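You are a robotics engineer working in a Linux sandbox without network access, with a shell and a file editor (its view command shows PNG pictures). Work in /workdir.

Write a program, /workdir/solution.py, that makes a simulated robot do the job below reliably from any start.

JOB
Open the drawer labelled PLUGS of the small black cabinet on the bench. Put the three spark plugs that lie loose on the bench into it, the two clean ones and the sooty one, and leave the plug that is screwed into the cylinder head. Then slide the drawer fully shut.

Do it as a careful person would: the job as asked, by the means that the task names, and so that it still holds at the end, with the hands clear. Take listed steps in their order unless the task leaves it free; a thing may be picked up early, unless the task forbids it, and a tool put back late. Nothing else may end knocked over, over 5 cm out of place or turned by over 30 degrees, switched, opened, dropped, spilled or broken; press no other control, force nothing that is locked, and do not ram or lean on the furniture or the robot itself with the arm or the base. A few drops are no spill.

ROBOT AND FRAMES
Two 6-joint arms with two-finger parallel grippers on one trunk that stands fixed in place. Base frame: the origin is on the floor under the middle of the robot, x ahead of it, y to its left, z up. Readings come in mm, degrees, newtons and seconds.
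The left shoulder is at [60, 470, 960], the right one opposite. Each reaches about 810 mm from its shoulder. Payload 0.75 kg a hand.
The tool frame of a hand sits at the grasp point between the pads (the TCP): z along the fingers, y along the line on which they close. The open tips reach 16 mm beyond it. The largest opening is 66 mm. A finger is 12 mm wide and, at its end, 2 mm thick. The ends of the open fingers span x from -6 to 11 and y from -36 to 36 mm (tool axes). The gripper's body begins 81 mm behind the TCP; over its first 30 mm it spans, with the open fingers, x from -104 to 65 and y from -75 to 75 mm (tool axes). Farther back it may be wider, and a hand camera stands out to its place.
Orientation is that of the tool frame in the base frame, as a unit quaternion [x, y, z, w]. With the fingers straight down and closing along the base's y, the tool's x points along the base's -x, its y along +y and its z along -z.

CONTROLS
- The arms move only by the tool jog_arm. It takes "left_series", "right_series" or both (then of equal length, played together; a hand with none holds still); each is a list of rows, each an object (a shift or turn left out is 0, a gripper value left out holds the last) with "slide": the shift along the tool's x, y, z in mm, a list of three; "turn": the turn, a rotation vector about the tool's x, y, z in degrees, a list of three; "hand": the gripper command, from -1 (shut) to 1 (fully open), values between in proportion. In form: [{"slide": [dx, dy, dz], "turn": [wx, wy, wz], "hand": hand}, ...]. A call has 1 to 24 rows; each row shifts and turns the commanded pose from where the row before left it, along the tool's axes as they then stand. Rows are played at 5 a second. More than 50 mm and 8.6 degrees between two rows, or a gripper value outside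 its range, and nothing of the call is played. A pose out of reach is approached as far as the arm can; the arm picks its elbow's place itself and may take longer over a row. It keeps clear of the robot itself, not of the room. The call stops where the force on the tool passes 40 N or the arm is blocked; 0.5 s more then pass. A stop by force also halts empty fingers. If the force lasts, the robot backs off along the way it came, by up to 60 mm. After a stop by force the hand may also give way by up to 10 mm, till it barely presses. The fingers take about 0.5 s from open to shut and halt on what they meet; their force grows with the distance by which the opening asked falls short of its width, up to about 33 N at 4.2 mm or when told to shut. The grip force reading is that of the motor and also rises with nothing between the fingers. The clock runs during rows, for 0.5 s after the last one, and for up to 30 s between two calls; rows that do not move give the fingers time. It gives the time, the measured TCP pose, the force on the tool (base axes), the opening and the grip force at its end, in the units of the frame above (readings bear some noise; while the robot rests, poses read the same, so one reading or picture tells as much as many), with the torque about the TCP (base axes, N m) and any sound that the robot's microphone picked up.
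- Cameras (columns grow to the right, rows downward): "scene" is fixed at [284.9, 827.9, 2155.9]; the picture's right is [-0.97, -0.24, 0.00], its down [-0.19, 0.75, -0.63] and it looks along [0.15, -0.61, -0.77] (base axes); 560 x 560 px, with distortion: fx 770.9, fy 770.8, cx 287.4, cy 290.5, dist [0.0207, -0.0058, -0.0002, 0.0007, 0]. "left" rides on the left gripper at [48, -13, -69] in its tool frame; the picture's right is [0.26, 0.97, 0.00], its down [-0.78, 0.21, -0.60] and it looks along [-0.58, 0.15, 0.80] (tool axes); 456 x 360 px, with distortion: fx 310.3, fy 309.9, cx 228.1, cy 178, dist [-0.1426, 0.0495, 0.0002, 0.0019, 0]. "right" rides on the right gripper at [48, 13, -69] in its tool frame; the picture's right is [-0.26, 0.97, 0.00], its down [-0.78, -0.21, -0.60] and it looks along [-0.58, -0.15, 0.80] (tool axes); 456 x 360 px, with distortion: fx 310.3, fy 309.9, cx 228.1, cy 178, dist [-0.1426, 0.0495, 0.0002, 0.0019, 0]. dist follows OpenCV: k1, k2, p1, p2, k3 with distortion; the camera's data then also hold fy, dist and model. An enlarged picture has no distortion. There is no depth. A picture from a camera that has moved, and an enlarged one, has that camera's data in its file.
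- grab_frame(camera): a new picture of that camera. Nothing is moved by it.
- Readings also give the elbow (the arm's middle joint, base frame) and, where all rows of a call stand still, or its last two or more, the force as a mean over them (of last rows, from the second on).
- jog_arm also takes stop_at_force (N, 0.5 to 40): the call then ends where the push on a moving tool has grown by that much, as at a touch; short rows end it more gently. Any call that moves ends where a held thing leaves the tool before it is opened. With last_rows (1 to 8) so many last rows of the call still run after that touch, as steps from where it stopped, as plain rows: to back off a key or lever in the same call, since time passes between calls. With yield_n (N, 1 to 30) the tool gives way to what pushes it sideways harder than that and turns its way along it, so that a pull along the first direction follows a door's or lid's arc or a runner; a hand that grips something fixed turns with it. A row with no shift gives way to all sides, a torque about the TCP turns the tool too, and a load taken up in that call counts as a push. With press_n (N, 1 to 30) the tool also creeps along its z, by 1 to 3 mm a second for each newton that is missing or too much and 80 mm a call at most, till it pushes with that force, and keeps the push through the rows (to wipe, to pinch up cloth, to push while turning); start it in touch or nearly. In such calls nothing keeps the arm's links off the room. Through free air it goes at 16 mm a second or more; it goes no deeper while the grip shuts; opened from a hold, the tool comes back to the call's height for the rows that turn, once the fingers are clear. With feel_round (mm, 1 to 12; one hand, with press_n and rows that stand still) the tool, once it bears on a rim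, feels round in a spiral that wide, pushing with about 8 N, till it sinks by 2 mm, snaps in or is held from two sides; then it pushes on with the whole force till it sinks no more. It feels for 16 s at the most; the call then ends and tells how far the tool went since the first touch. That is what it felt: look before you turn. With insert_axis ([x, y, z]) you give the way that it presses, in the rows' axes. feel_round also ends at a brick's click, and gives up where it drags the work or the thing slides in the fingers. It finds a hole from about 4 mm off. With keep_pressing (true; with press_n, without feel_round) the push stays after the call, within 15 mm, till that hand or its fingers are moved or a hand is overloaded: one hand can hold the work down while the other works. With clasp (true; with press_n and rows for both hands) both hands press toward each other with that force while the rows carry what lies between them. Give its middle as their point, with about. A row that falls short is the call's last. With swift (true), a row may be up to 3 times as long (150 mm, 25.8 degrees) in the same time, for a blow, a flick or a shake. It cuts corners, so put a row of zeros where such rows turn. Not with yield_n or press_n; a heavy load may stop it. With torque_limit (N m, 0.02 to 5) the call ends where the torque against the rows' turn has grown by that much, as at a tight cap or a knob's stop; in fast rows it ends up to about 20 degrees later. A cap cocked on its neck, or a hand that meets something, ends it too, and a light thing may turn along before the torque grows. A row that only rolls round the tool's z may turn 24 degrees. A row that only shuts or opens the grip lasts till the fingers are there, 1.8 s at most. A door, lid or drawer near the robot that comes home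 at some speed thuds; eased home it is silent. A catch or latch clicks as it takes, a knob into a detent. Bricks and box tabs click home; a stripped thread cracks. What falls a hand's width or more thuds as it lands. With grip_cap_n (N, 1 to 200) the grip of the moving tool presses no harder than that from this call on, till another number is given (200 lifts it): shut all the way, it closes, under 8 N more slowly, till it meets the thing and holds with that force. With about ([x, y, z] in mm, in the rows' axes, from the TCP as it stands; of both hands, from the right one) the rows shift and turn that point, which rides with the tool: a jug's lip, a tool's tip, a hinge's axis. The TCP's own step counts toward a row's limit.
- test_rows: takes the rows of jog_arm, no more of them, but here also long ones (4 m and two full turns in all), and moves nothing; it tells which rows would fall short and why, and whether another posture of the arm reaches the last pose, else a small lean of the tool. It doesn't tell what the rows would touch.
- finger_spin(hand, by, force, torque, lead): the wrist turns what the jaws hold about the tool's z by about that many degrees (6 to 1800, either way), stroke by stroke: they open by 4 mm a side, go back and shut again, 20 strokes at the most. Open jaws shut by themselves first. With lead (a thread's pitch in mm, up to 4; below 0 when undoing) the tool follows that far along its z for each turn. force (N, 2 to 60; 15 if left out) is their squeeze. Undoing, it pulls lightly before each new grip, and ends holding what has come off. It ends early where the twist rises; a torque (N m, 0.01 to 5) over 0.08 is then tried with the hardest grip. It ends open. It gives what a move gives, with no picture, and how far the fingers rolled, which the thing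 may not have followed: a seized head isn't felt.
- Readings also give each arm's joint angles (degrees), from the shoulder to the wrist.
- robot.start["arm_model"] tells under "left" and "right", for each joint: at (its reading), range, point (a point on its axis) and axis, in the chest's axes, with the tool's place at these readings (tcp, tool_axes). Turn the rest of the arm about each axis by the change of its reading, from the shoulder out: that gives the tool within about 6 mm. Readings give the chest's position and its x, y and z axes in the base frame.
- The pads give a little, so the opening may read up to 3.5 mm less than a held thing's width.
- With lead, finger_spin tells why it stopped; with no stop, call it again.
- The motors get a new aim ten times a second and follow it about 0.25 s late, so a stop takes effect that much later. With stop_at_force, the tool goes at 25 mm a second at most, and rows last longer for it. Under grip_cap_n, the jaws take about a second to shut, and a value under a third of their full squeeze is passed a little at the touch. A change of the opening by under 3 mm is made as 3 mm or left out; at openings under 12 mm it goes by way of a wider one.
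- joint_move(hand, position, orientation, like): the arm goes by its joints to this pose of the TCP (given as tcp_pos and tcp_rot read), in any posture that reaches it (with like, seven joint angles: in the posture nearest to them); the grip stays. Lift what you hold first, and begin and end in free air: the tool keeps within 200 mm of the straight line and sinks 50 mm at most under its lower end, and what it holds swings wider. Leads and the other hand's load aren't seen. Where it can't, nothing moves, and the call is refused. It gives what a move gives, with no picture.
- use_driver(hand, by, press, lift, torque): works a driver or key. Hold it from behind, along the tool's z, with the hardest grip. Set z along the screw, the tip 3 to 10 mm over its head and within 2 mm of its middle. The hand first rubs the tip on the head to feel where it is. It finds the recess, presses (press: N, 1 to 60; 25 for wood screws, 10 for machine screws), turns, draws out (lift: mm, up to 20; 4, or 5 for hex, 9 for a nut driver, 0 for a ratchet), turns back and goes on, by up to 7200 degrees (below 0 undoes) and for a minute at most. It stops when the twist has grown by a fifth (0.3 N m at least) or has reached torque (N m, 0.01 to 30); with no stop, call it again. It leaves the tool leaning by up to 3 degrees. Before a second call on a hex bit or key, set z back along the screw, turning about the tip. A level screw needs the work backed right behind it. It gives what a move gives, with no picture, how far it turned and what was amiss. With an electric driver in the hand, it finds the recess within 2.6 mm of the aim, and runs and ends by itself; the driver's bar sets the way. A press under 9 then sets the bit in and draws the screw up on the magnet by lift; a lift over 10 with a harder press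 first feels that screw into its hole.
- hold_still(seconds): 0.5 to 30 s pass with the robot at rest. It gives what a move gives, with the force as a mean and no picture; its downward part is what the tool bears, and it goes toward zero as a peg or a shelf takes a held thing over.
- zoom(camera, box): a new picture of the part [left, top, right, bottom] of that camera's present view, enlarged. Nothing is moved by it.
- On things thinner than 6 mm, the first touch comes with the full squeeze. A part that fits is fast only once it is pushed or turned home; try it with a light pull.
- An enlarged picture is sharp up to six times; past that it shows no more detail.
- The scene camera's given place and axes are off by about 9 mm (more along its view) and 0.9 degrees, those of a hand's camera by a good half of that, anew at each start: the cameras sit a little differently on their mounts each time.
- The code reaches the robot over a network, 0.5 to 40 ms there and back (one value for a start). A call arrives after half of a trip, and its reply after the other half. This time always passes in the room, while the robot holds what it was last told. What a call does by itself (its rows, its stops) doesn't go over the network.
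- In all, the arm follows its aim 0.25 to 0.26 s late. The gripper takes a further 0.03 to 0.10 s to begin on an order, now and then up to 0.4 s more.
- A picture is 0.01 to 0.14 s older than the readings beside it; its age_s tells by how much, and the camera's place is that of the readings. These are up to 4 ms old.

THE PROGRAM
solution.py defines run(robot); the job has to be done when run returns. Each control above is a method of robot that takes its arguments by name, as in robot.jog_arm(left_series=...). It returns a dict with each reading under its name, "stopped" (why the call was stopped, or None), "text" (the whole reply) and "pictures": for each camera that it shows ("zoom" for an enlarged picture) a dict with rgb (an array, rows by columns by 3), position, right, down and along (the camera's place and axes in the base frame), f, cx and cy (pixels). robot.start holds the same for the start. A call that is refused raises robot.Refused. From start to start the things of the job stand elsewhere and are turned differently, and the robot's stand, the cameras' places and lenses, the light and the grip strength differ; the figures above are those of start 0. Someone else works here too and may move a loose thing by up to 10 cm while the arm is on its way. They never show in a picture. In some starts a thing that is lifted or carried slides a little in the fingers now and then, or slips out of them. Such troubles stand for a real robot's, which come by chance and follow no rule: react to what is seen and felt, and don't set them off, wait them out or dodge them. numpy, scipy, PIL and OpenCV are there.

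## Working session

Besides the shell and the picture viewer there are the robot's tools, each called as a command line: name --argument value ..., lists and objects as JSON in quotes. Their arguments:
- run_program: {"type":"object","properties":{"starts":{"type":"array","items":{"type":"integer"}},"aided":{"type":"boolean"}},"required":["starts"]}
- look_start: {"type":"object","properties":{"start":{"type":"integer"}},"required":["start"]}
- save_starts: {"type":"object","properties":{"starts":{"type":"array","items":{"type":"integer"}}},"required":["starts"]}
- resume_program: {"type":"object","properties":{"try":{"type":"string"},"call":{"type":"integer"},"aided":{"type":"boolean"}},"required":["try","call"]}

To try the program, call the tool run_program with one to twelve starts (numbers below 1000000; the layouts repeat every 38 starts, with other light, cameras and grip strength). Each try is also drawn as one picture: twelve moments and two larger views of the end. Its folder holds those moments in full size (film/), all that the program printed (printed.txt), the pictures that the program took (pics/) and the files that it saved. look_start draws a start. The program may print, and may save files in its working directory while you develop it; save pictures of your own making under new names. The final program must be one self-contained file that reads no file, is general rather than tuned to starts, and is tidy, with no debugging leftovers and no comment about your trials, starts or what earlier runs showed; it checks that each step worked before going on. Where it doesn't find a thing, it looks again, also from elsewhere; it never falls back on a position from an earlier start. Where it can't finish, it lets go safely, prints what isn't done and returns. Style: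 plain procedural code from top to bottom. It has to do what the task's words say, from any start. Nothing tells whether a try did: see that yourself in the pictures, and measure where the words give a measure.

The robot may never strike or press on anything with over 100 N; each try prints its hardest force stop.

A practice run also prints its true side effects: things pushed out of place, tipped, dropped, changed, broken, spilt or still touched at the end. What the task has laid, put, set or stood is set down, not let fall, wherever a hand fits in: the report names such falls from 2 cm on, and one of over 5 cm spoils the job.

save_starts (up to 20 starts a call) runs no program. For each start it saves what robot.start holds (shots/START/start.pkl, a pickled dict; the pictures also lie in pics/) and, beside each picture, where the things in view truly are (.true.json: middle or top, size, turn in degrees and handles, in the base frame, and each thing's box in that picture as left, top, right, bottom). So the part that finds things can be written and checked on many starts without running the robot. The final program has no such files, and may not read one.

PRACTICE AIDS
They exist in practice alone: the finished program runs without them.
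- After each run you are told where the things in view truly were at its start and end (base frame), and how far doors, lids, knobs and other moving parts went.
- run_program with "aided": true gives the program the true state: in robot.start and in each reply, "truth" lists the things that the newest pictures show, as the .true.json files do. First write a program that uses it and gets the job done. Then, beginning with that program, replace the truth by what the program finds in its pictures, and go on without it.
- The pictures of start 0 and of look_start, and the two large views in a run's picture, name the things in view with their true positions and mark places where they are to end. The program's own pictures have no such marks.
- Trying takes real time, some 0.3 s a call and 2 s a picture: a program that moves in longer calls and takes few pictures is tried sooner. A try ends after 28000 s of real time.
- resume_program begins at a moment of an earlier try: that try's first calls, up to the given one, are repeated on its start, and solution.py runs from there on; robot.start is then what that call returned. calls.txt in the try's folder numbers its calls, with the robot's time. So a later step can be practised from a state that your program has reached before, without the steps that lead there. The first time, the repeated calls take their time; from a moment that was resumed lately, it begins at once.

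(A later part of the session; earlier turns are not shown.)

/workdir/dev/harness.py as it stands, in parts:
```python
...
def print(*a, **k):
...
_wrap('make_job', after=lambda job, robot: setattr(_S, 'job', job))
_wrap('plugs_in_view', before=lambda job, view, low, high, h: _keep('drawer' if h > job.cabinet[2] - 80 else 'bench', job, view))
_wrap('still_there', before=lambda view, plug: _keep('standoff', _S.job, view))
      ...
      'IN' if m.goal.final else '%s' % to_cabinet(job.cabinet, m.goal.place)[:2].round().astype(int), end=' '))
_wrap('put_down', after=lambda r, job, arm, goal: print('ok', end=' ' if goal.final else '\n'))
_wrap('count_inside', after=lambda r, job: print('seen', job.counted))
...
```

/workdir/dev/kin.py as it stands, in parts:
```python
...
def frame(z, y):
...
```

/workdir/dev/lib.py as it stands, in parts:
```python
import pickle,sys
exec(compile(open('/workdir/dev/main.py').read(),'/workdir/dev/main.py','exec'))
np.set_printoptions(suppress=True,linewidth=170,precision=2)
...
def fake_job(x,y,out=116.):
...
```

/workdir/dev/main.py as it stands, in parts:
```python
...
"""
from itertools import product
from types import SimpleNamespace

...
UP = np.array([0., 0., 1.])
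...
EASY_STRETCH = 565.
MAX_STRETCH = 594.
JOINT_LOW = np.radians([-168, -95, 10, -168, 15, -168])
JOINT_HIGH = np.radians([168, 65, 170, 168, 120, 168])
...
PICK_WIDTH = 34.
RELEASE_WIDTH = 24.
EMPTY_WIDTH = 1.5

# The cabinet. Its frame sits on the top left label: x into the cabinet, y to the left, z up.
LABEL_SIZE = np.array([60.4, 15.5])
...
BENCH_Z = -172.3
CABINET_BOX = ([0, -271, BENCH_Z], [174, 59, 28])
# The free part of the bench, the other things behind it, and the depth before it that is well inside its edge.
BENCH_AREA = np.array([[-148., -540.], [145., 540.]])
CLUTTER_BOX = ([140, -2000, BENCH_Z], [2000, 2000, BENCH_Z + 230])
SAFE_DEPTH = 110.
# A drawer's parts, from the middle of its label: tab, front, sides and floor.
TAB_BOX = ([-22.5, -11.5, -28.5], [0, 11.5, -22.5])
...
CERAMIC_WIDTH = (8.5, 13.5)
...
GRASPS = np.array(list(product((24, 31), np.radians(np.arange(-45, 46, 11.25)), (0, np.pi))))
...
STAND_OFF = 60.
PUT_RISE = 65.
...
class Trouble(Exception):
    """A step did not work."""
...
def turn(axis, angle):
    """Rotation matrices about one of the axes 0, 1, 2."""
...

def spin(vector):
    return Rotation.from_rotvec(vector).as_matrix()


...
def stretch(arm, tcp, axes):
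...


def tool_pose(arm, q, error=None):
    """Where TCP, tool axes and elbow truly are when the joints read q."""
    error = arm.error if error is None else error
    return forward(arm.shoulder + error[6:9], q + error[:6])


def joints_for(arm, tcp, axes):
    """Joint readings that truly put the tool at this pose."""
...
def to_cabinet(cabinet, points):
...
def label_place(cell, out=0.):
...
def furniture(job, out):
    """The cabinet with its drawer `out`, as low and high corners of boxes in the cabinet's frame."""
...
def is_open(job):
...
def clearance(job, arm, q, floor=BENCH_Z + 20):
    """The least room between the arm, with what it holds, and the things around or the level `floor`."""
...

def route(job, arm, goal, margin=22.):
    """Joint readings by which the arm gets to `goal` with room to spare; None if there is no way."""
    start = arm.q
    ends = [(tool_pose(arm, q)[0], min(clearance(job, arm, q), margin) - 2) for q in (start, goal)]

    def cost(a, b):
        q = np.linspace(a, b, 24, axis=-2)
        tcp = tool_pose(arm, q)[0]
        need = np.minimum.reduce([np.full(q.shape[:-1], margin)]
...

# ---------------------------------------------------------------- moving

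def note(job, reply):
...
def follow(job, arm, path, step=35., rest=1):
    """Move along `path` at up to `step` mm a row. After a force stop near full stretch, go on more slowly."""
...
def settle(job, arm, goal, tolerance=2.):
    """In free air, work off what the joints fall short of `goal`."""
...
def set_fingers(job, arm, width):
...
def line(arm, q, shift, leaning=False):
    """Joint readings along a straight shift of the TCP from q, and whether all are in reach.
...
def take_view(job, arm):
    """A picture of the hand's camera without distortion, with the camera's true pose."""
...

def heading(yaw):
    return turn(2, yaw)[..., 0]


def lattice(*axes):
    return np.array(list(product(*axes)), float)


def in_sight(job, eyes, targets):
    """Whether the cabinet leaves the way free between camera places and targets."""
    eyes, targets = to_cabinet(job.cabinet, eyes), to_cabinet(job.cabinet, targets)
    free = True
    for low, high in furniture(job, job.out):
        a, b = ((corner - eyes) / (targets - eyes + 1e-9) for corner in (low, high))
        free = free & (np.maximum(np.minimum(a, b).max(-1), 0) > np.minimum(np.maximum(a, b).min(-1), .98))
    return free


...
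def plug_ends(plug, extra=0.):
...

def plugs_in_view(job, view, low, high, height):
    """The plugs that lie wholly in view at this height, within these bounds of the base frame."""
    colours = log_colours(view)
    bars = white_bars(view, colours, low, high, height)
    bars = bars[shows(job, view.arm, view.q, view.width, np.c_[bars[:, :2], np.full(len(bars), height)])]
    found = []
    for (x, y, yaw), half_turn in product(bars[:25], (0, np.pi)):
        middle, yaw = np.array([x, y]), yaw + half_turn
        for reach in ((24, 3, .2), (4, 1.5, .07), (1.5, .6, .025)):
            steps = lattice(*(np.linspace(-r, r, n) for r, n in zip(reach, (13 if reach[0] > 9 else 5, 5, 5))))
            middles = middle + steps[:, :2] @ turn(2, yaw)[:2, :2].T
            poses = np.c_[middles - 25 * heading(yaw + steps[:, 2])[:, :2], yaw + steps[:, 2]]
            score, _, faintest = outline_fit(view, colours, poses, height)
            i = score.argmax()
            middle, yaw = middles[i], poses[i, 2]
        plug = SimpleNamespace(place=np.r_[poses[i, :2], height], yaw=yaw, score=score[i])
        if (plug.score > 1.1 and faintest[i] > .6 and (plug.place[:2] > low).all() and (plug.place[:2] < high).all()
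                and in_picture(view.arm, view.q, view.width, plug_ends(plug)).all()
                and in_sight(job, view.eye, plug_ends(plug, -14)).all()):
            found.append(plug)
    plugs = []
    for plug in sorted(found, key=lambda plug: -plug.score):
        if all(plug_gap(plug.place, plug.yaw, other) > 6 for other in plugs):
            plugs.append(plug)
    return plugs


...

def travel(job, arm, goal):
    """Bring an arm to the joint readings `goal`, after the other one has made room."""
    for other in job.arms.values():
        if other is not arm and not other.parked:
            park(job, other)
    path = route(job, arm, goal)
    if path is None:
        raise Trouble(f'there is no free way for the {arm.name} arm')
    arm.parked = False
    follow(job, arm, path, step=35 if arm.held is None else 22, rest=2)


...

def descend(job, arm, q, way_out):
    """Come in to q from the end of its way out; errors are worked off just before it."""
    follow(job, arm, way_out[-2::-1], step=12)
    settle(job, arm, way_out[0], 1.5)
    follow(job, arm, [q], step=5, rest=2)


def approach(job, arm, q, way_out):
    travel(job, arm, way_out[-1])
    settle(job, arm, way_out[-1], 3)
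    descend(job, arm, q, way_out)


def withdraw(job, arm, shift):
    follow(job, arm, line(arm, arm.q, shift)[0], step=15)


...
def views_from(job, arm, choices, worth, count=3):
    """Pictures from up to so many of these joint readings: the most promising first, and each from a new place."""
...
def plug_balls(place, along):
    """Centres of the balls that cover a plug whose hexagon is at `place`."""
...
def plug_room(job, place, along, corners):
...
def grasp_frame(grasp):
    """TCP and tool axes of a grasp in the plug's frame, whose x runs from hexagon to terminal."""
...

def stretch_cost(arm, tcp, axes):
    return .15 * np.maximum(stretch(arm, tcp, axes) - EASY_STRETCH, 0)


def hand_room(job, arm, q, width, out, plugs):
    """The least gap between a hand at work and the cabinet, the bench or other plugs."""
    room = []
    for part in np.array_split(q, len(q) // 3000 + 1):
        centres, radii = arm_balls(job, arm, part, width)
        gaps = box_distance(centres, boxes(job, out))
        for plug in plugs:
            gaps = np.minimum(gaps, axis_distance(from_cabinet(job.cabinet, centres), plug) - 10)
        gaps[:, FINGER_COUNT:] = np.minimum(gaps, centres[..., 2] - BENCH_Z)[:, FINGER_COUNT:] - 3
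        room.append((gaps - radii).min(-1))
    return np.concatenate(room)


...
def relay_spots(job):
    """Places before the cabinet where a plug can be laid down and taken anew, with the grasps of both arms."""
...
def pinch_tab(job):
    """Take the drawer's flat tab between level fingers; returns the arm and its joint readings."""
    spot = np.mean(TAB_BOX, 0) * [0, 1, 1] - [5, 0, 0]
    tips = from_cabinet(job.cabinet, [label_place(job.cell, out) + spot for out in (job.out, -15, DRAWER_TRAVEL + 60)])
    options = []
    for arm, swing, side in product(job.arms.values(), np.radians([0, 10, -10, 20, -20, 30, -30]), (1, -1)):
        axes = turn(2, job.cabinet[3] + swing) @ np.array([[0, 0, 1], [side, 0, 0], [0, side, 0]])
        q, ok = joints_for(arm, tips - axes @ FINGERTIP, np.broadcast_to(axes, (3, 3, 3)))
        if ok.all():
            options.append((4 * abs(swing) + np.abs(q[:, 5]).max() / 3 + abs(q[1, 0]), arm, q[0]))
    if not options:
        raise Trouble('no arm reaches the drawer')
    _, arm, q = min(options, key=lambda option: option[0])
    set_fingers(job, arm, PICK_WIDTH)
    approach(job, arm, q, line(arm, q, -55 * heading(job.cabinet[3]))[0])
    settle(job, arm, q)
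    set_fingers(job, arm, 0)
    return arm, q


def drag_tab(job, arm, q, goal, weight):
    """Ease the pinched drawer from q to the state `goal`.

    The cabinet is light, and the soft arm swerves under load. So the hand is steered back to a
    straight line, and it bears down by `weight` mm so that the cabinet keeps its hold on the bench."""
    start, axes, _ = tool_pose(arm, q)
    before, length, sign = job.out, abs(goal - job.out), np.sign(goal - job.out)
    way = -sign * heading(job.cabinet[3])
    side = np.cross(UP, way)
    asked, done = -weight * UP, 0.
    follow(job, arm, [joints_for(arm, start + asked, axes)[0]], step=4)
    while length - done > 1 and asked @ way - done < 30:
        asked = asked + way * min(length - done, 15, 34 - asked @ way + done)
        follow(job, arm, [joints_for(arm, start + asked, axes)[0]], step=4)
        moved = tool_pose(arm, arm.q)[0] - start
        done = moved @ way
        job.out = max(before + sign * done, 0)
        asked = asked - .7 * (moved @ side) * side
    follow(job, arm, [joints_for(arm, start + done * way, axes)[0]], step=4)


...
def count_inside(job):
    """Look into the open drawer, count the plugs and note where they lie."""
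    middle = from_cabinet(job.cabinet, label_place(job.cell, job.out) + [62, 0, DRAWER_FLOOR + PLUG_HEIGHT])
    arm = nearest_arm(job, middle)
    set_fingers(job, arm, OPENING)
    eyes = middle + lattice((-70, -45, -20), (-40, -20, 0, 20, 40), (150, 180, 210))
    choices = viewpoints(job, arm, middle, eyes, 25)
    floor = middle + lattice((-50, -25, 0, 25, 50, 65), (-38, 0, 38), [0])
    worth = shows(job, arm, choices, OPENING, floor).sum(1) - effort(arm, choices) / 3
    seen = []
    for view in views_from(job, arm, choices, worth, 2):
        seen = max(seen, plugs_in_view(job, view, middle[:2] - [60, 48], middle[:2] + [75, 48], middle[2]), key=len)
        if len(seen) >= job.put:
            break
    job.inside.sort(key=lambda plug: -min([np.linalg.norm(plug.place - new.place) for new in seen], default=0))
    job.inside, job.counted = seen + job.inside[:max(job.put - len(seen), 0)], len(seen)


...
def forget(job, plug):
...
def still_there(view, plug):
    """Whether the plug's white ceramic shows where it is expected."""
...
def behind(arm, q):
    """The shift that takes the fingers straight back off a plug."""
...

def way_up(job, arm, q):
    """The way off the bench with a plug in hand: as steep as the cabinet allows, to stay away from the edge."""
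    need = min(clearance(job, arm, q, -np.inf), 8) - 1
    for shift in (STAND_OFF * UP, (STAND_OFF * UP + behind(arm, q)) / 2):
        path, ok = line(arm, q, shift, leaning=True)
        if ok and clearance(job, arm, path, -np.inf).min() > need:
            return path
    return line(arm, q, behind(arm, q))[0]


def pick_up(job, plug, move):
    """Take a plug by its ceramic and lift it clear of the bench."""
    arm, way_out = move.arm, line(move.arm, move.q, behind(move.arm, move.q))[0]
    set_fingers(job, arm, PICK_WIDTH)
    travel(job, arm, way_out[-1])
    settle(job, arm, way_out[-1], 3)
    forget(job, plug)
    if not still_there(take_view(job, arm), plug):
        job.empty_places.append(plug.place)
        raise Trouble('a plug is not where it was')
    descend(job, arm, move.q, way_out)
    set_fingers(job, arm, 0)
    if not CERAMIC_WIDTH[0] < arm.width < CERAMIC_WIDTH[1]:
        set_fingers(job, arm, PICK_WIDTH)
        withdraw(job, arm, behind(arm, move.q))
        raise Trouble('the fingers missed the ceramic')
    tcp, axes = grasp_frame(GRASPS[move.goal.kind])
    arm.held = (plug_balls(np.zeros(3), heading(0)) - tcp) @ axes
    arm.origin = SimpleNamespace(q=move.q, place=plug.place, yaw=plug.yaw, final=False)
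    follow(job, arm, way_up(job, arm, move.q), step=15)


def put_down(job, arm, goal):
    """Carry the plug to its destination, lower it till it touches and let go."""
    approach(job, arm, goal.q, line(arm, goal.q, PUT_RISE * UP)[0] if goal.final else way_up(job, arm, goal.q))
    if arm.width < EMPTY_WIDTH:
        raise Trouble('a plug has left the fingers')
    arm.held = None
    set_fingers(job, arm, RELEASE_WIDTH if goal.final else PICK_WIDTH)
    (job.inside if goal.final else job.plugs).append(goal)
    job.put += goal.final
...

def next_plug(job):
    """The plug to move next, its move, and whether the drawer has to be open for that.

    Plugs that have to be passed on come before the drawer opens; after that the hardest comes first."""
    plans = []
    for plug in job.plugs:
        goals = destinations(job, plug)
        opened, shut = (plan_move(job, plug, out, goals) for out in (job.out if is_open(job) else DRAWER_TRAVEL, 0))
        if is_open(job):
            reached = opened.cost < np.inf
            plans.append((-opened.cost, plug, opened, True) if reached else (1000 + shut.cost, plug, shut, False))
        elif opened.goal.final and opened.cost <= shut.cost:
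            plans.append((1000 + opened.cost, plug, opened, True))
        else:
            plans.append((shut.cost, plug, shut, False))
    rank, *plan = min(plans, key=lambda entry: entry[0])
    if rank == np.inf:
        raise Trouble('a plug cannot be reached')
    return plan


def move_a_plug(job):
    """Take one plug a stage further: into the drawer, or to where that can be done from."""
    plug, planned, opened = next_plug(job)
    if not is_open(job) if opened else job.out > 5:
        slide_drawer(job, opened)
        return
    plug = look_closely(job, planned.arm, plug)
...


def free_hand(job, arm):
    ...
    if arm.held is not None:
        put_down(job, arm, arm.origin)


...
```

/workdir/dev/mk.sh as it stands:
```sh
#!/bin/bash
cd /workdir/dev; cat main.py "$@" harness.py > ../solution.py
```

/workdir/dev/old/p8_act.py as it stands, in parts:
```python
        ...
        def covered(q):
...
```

View /workdir/tmp/a.png

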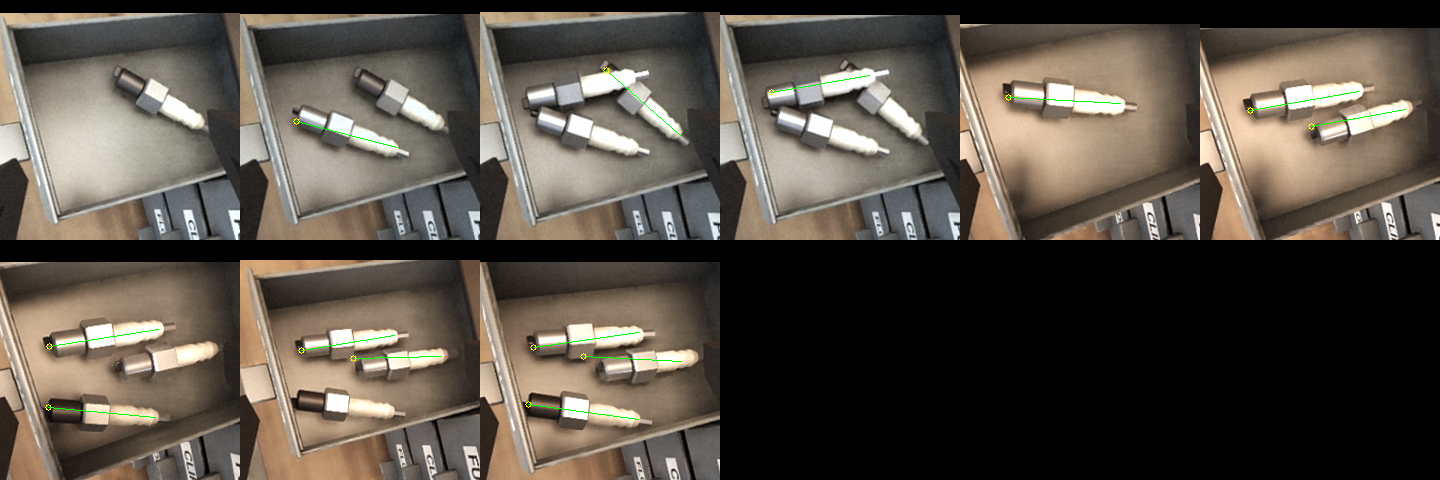

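```bash
cd /workdir/dev && cat > ed.py <<'E'
s=open('/workdir/dev/main.py').read()
def rep(a,b,n=1):
    global s
    assert s.count(a)==n,(a,s.count(a))
    s=s.replace(a,b)
def between(a,b,new):
    global s
    i=s.index(a); j=s.index(b,i); s=s[:i]+new+s[j:]
def save(): open('/workdir/dev/main.py','w').write(s)
E
python - <<'E'
exec(open('/workdir/dev/ed.py').read())
rep("# The free part of the bench, the other things behind it, and the depth before it that is well inside its edge.","# The free part of the bench, from its front edge on, and the other things behind it.")
rep("SAFE_DEPTH = 110.\n","")
between("def route(","# ---------------------------------------------------------------- moving\n",'''def hazard(job, places):
    """How bad it is to carry a plug at these places: high up near the bench's edge, or over the cabinet."""
    x, y, z = np.moveaxis(to_cabinet(job.cabinet, places), -1, 0)
    over_cabinet = (x > -12) & (y > CABINET_BOX[0][1] - 12) & (y < CABINET_BOX[1][1] + 12)
    over_drawer = (x > 10 - job.out) & (np.abs(y - label_place(job.cell)[1]) < 40) & (z > 0)
    near_edge = np.maximum(40 + .35 * (z - BENCH_Z) - (x - BENCH_AREA[0, 0]), 0) / 15
    return np.where(over_cabinet, 3, np.where(over_drawer, 0, near_edge))


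def leg_cost(job, arm, a, b, ends):
    """The cost of going straight from joint readings a to b; endless without room to spare.

    Near the `ends` of the whole way, given as places with the room there, less room is enough."""
    q = np.linspace(*np.broadcast_arrays(a, b), 24, axis=-2)
    tcp, axes, _ = tool_pose(arm, q)
    need = np.minimum(np.min([room + .15 * np.linalg.norm(tcp - end, axis=-1) for end, room in ends], 0), SPARE_ROOM)
    weights = 1 + stretch_cost(arm, tcp, axes) / 5
    if arm.held is not None:
        weights = weights + hazard(job, tcp + axes @ arm.held.mean(0))
    length = (np.linalg.norm(np.diff(tcp, axis=-2), axis=-1) * weights[..., 1:]).sum(-1)
    return np.where((clearance(job, arm, q) >= need).all(-1), length + 60 * np.linalg.norm(b - a, axis=-1), np.inf)


def in_range(arm, q):
    return (q > JOINT_LOW).all(-1) & (q < JOINT_HIGH).all(-1) & (stretch(arm, *tool_pose(arm, q)[:2]) < MAX_STRETCH)


def route(job, arm, goal):
    """Joint readings by which the arm gets to `goal` with room to spare; None if there is no way."""
    start = arm.q
    ends = [(tool_pose(arm, q)[0], min(clearance(job, arm, q), SPARE_ROOM) - 2) for q in (start, goal)]
    best, path = leg_cost(job, arm, start, goal, ends), np.linspace(start, goal, 4)[1:3]
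    if best < np.inf and arm.held is None:
        return [goal]
    offsets = np.radians(lattice((-14, 0, 14), (0, -8, -16, -28, -42), (-14, 0, 14, 30), [0], (0, -18), [0]))
    vias = (np.linspace(start, goal, 3)[:, None] + offsets).reshape(-1, 6)
    vias = vias[in_range(arm, vias)]
    vias = vias[clearance(job, arm, vias) > SPARE_ROOM / 2]
    first, last = leg_cost(job, arm, start, vias, ends), leg_cost(job, arm, vias, goal, ends)
    places = tool_pose(arm, vias)[0]
    hope = first[:, None] + np.linalg.norm(places[:, None] - places, axis=-1) + last
    for pairs in np.array_split(np.argsort(hope, axis=None)[:1500], 5):
        if len(pairs):
            i, j = np.unravel_index(pairs, hope.shape)
            total = first[i] + leg_cost(job, arm, vias[i], vias[j], ends) + last[j]
            if total.min() < best:
                best, path = total.min(), vias[[i[total.argmin()], j[total.argmin()]]]
        if best < np.inf:
            return [*(path if arm.held is None else safer_vias(job, arm, path, goal, ends)), goal]
    return None


def safer_vias(job, arm, vias, goal, ends):
    """Shift the two vias of a way about at random, and keep what lowers its cost."""
    for spread in np.repeat([.14, .09, .05], 3):
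        trials = vias + spread * job.dice.normal(size=(90, 2, 6)) * (job.dice.random((90, 2, 6)) < .5)
        trials = np.concatenate([[vias], trials[in_range(arm, trials).all(1)]])
        a, b = trials[:, 0], trials[:, 1]
        vias = trials[sum(leg_cost(job, arm, *leg, ends) for leg in ((arm.q, a), (a, b), (b, goal))).argmin()]
    return vias


''')
rep("EMPTY_WIDTH = 1.5\n","EMPTY_WIDTH = 1.5\nSPARE_ROOM = 22.\n")
# move small helpers up front
between("def heading(yaw):","def in_sight(","")
rep("def spin(vector):",'''def heading(yaw):
    return turn(2, yaw)[..., 0]


def lattice(*axes):
    return np.array(list(product(*axes)), float)


def spin(vector):''')
between("def stretch_cost(","def hand_room(","")
rep("def tool_pose(arm, q, error=None):",'''def stretch_cost(arm, tcp, axes):
    return .15 * np.maximum(stretch(arm, tcp, axes) - EASY_STRETCH, 0)


def tool_pose(arm, q, error=None):''')
between("def travel(","def descend(",'''def free_way(job, arm, goal):
    path = route(job, arm, goal)
    if path is None:
        raise Trouble(f'there is no free way for the {arm.name} arm')
    return path


def travel(job, arm, goal):
    """Bring an arm to the joint readings `goal`, after the other one has made room."""
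    for other in job.arms.values():
        if other is not arm and not other.parked:
            park(job, other)
    path, arm.parked = free_way(job, arm, goal), False
    follow(job, arm, path, rest=2)


def park(job, arm):
    follow(job, arm, free_way(job, arm, arm.home))
    arm.parked = True


''')
between("def approach(","def withdraw(","")
rep('''    approach(job, arm, q, line(arm, q, -55 * heading(job.cabinet[3]))[0])
''','''    way_out = line(arm, q, -55 * heading(job.cabinet[3]))[0]
    travel(job, arm, way_out[-1])
    settle(job, arm, way_out[-1], 3)
    descend(job, arm, q, way_out)
''')
rep("joints_for(arm, start + done * way, axes)","joints_for(arm, start + (done + 3) * way, axes)")
between("def way_up(","def next_plug(",'''def way_up(job, arm, q):
    """The way off the bench with a plug in hand: as far from its edge as reach and cabinet allow."""
    tcp, axes, _ = tool_pose(arm, q)
    depth = to_cabinet(job.cabinet, tcp + axes @ arm.held.mean(0))[0] - BENCH_AREA[0, 0]
    inward = np.clip(70 - depth, 0, 30) * heading(job.cabinet[3])
    need = min(clearance(job, arm, q, -np.inf), 8) - 1
    for shift in (STAND_OFF * UP + inward, STAND_OFF * UP, (STAND_OFF * UP + behind(arm, q)) / 2):
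        path, ok = line(arm, q, shift, leaning=True)
        if ok and clearance(job, arm, path, -np.inf).min() > need:
            return path
    return line(arm, q, behind(arm, q))[0]


def plan_carry(job, move):
    """The plug in the tool's axes, its way off the bench, its way across, and the way out of its destination."""
    tcp, axes = grasp_frame(GRASPS[move.goal.kind])
    arm = copy(move.arm)
    arm.held = (plug_balls(np.zeros(3), heading(0)) - tcp) @ axes
    lift = way_up(job, arm, move.q)
    way_out = line(arm, move.goal.q, PUT_RISE * UP)[0] if move.goal.final else way_up(job, arm, move.goal.q)
    arm.q = lift[-1]
    return SimpleNamespace(held=arm.held, lift=lift, across=free_way(job, arm, way_out[-1]), way_out=way_out)


def pick_up(job, plug, move):
    """Take a plug by its ceramic, after a last look that it still lies there."""
    arm, way_out = move.arm, line(move.arm, move.q, behind(move.arm, move.q))[0]
    set_fingers(job, arm, PICK_WIDTH)
    travel(job, arm, way_out[-1])
    settle(job, arm, way_out[-1], 3)
    forget(job, plug)
    if not still_there(take_view(job, arm), plug):
        job.empty_places.append(plug.place)
        raise Trouble('a plug is not where it was')
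    descend(job, arm, move.q, way_out)
    set_fingers(job, arm, 0)
    if not CERAMIC_WIDTH[0] < arm.width < CERAMIC_WIDTH[1]:
        set_fingers(job, arm, PICK_WIDTH)
        withdraw(job, arm, behind(arm, move.q))
        raise Trouble('the fingers missed the ceramic')
    arm.origin = SimpleNamespace(q=move.q, place=plug.place, yaw=plug.yaw, final=False)


def put_down(job, arm, goal, across, way_out):
    """Carry the plug to its destination, lower it till it touches and let go."""
    follow(job, arm, across, step=22, rest=2)
    settle(job, arm, way_out[-1], 3)
    descend(job, arm, goal.q, way_out)
    if arm.width < EMPTY_WIDTH:
        raise Trouble('a plug has left the fingers')
    arm.held = None
    set_fingers(job, arm, RELEASE_WIDTH if goal.final else PICK_WIDTH)
    (job.inside if goal.final else job.plugs).append(goal)
    job.put += goal.final
    withdraw(job, arm, PUT_RISE * UP if goal.final else behind(arm, goal.q))


''')
rep('''    pick_up(job, plug, move)
    put_down(job, move.arm, move.goal)
''','''    carry = plan_carry(job, move)
    pick_up(job, plug, move)
    move.arm.held = carry.held
    follow(job, move.arm, carry.lift, step=15, rest=0)
    put_down(job, move.arm, move.goal, carry.across, carry.way_out)
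''')
rep('''        put_down(job, arm, arm.origin)
''','''        way_out = way_up(job, arm, arm.origin.q)
        put_down(job, arm, arm.origin, free_way(job, arm, way_out[-1]), way_out)
''')
rep('''    if not is_open(job) if opened else job.out > 5:
''','''    if (opened and not is_open(job)) or (not opened and job.out > 5):
''')
rep("from itertools import product\n","from copy import copy\nfrom itertools import product\n")
rep('''def plugs_in_view(job, view, low, high, height):
    """The plugs that lie wholly in view at this height, within these bounds of the base frame."""''','''def plugs_in_view(job, view, low, high, height, cut=0.):
    """The plugs in view at this height, within these bounds of the base frame; `cut` of their ends may be covered."""''')
rep("view.width, plug_ends(plug)).all()","view.width, plug_ends(plug, -cut)).all()")
rep('''    seen = []
    for view in views_from(job, arm, choices, worth, 2):
        seen = max(seen, plugs_in_view(job, view, middle[:2] - [60, 48], middle[:2] + [75, 48], middle[2]), key=len)
''','''    low, high, seen = middle[:2] - [60, 48], middle[:2] + [75, 48], []
    for view in views_from(job, arm, choices, worth, 3):
        seen = max(seen, plugs_in_view(job, view, low, high, middle[2], 16), key=len)
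''')
rep("floor = middle + lattice((-50, -25, 0, 25, 50, 65), (-38, 0, 38), [0])","floor = middle + lattice((-55, -25, 0, 25, 50, 65, 80), (-38, 0, 38), [0])")
save()
h=open('/workdir/dev/harness.py').read()
h=h.replace("lambda job, view, low, high, h:","lambda job, view, low, high, h, *a:").replace("lambda r, job, arm, goal:","lambda r, job, arm, goal, *a:")
open('/workdir/dev/harness.py','w').write(h)
E
./mk.sh; cat > t26.py <<'E'
"""kinematic stress test: random plugs, whole chain of moves with routes"""
from lib import *
import time
rng=np.random.default_rng(int(sys.argv[1])); N=int(sys.argv[2])
for x,y in ((575,116),(575,-84),(625,-84),(575,-134),(625,-134),(575,-34),(575,-184))[int(sys.argv[3])::2]:
    job=fake_job(x,y); job.spots=relay_spots(job); out=[]
    for n in range(N):
        while True:
            p=SimpleNamespace(place=np.array([x+rng.uniform(-135,70),rng.uniform(-400,400),929.5]),yaw=rng.uniform(0,6.28))
            if plug_room(job,p.place,heading(p.yaw),furniture(job,0))>12: break
        job.plugs=[p]; job.out=0.; job.inside=[]; txt=''; first=(to_cabinet(job.cabinet,p.place)[:2].round().tolist(),round(np.degrees(p.yaw)))
        for k in range(6):
            try:
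                p,m,op=next_plug(job)
                if op!=is_open(job): job.out=117.*op; p,m,op=next_plug(job)
                t=time.time(); c=plan_carry(job,m); t=time.time()-t
                arm=m.arm; arm.asked=PICK_WIDTH; so=line(arm,m.q,behind(arm,m.q))[0][-1]; free_way(job,arm,so)
                a=copy(arm); a.q=line(arm,m.goal.q,PUT_RISE*UP if m.goal.final else behind(arm,m.goal.q))[0][-1]; a.asked=66.; free_way(job,a,a.home)
            except Trouble as e:
                txt+=' !%s %s'%(e,first); break
            Q=np.vstack([np.linspace(u,v,10) for u,v in zip([c.lift[-1]]+c.across,c.across)]); tcp,ax,_=tool_pose(arm,Q); P=tcp+ax@c.held.mean(0)
            txt+='%s%d(%.1f)'%(arm.name[0],m.cost,hazard(job,P).max())
            if len(sys.argv)>4: print(round(t,1),' '.join('%d,%d,%d'%tuple(v) for v in (to_cabinet(job.cabinet,P)-[0,0,BENCH_Z])[::4]))
            if m.goal.final: break
            job.plugs=[m.goal]
        out.append(txt)
    print(x,y,' | '.join(out),flush=True)
E
(python t26.py 0 2 0 v > ../tmp/o0.txt & python t26.py 0 2 1 v > ../tmp/o1.txt; wait); cat ../tmp/o0.txt ../tmp/o1.txt
```

```text
0.5 4,-302,72 -19,-308,72 -44,-316,71 -45,-303,75 -43,-255,98 -57,-208,117 -77,-149,83 -93,-123,68
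0.7 -114,-119,64 -111,-124,118 -116,-127,175 -96,-113,203 -51,-80,233 -20,-51,257 -34,-28,241 -51,-5,227
0.8 -95,130,69 -61,127,124 -32,129,188 -23,111,212 -21,74,227 -22,46,240 -31,26,235 -42,8,230
575 116 r56(1.0)l12(5.2) | l7(0.8)
0.7 -17,265,69 -23,243,69 -30,221,69 -36,204,70 -45,182,70 -52,165,71 -63,144,71 -74,122,72
0.8 -77,123,73 -84,106,58 -92,86,59 -81,24,57 -77,-82,57 -86,-157,63 -81,-154,66 -78,-155,68
0.8 -93,-156,71 -66,-168,136 -49,-189,210 -40,-199,231 -27,-206,235 -18,-212,239 -26,-109,239 -54,-8,237
0.6 64,336,68 25,275,61 -18,219,55 -39,187,56 -59,149,63 -77,121,69 -77,120,70 -77,119,70
0.7 -76,118,67 -83,101,70 -94,81,70 -88,29,62 -84,-51,61 -84,-103,74 -82,-111,72 -78,-120,69
0.7 -77,-122,69 -77,-121,106 -79,-121,143 -74,-121,170 -64,-123,206 -59,-125,233 -22,-61,257 -48,10,237
625 -84 l55(0.0)r41(0.5)r13(1.3) | l67(0.0)r38(1.0)r13(2.2)
0.6 -78,422,69 -71,366,71 -71,308,70 -69,272,72 -65,229,75 -65,196,78 -69,160,77 -75,125,74
0.6 -77,122,71 -79,109,64 -81,95,58 -80,60,61 -92,-7,63 -114,-59,58 -95,-103,63 -80,-148,68
0.7 -77,-159,71 -77,-163,111 -80,-169,150 -56,-171,178 -34,-141,217 -24,-89,267 -39,-41,254 -59,4,240
0.7 -65,73,68 -79,51,63 -94,29,58 -94,13,57 -91,-8,59 -92,-25,61 -92,-68,64 -96,-109,68
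0.8 -131,-119,59 -118,-133,99 -113,-146,141 -87,-134,179 -39,-106,231 -9,-88,270 -26,-38,241 -50,-6,229
625 -134 l52(0.0)r31(1.8)r8(2.0) | r31(1.0)r9(3.9)
0.8 -83,315,75 -47,262,124 -21,203,172 -15,151,196 -20,80,218 -33,28,232 -36,26,228 -41,23,225
0.7 -21,100,60 -39,126,74 -53,135,115 -54,102,129 -57,39,134 -65,-6,135 -68,-59,99 -76,-109,74
0.7 -97,-122,69 -89,-125,103 -84,-129,138 -73,-132,162 -58,-136,195 -48,-140,222 -18,-64,251 -44,-2,233
575 -184 r9(0.1) | r45(0.3)r3(1.8)
0.7 -95,330,69 -84,300,69 -75,269,67 -72,246,67 -72,217,67 -73,195,67 -73,162,67 -75,128,68
0.7 -115,116,65 -125,137,110 -139,154,157 -127,138,186 -99,95,219 -82,62,243 -70,40,240 -59,17,237
0.6 -17,265,69 -23,233,71 -30,202,73 -37,180,73 -47,152,72 -55,131,71 -64,107,71 -74,83,72
0.8 -77,82,72 -87,61,68 -98,39,63 -89,0,73 -79,-62,93 -78,-98,113 -101,-105,77 -97,-111,70
0.8 -93,-116,69 -76,-127,127 -66,-142,189 -51,-122,213 -31,-79,231 -18,-51,247 -40,-30,240 -62,-14,237
575 -84 l44(0.8)r23(6.3) | l45(0.0)r28(1.4)r8(1.9)
0.6 64,386,69 45,322,68 19,260,68 -5,216,67 -43,159,68 -77,120,68 -77,120,68 -77,120,68
0.7 -114,119,64 -123,123,103 -136,123,141 -119,120,173 -81,106,216 -57,89,245 -54,50,236 -55,10,227
0.6 -77,422,69 -73,395,69 -70,368,70 -69,347,70 -70,319,70 -72,297,70 -73,272,70 -76,247,70
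0.7 -78,243,73 -54,217,136 -35,186,199 -20,139,222 -18,68,236 -33,21,249 -41,18,240 -52,13,232
575 -134 l33(0.0)r8(5.7) | l34(0.0)r14(0.0)
0.8 -84,164,69 -58,146,122 -39,134,185 -32,121,208 -27,98,222 -26,79,234 -31,48,237 -39,18,241
0.7 68,168,72 46,179,65 17,182,78 -1,185,70 -23,184,62 -36,184,73 -55,188,70 -73,194,69
0.9 -78,196,70 -77,178,95 -49,175,144 -32,147,177 -29,85,213 -37,39,242 -38,26,243 -41,13,243
575 -34 l20(0.6) | l72(0.0)l20(0.5)
```

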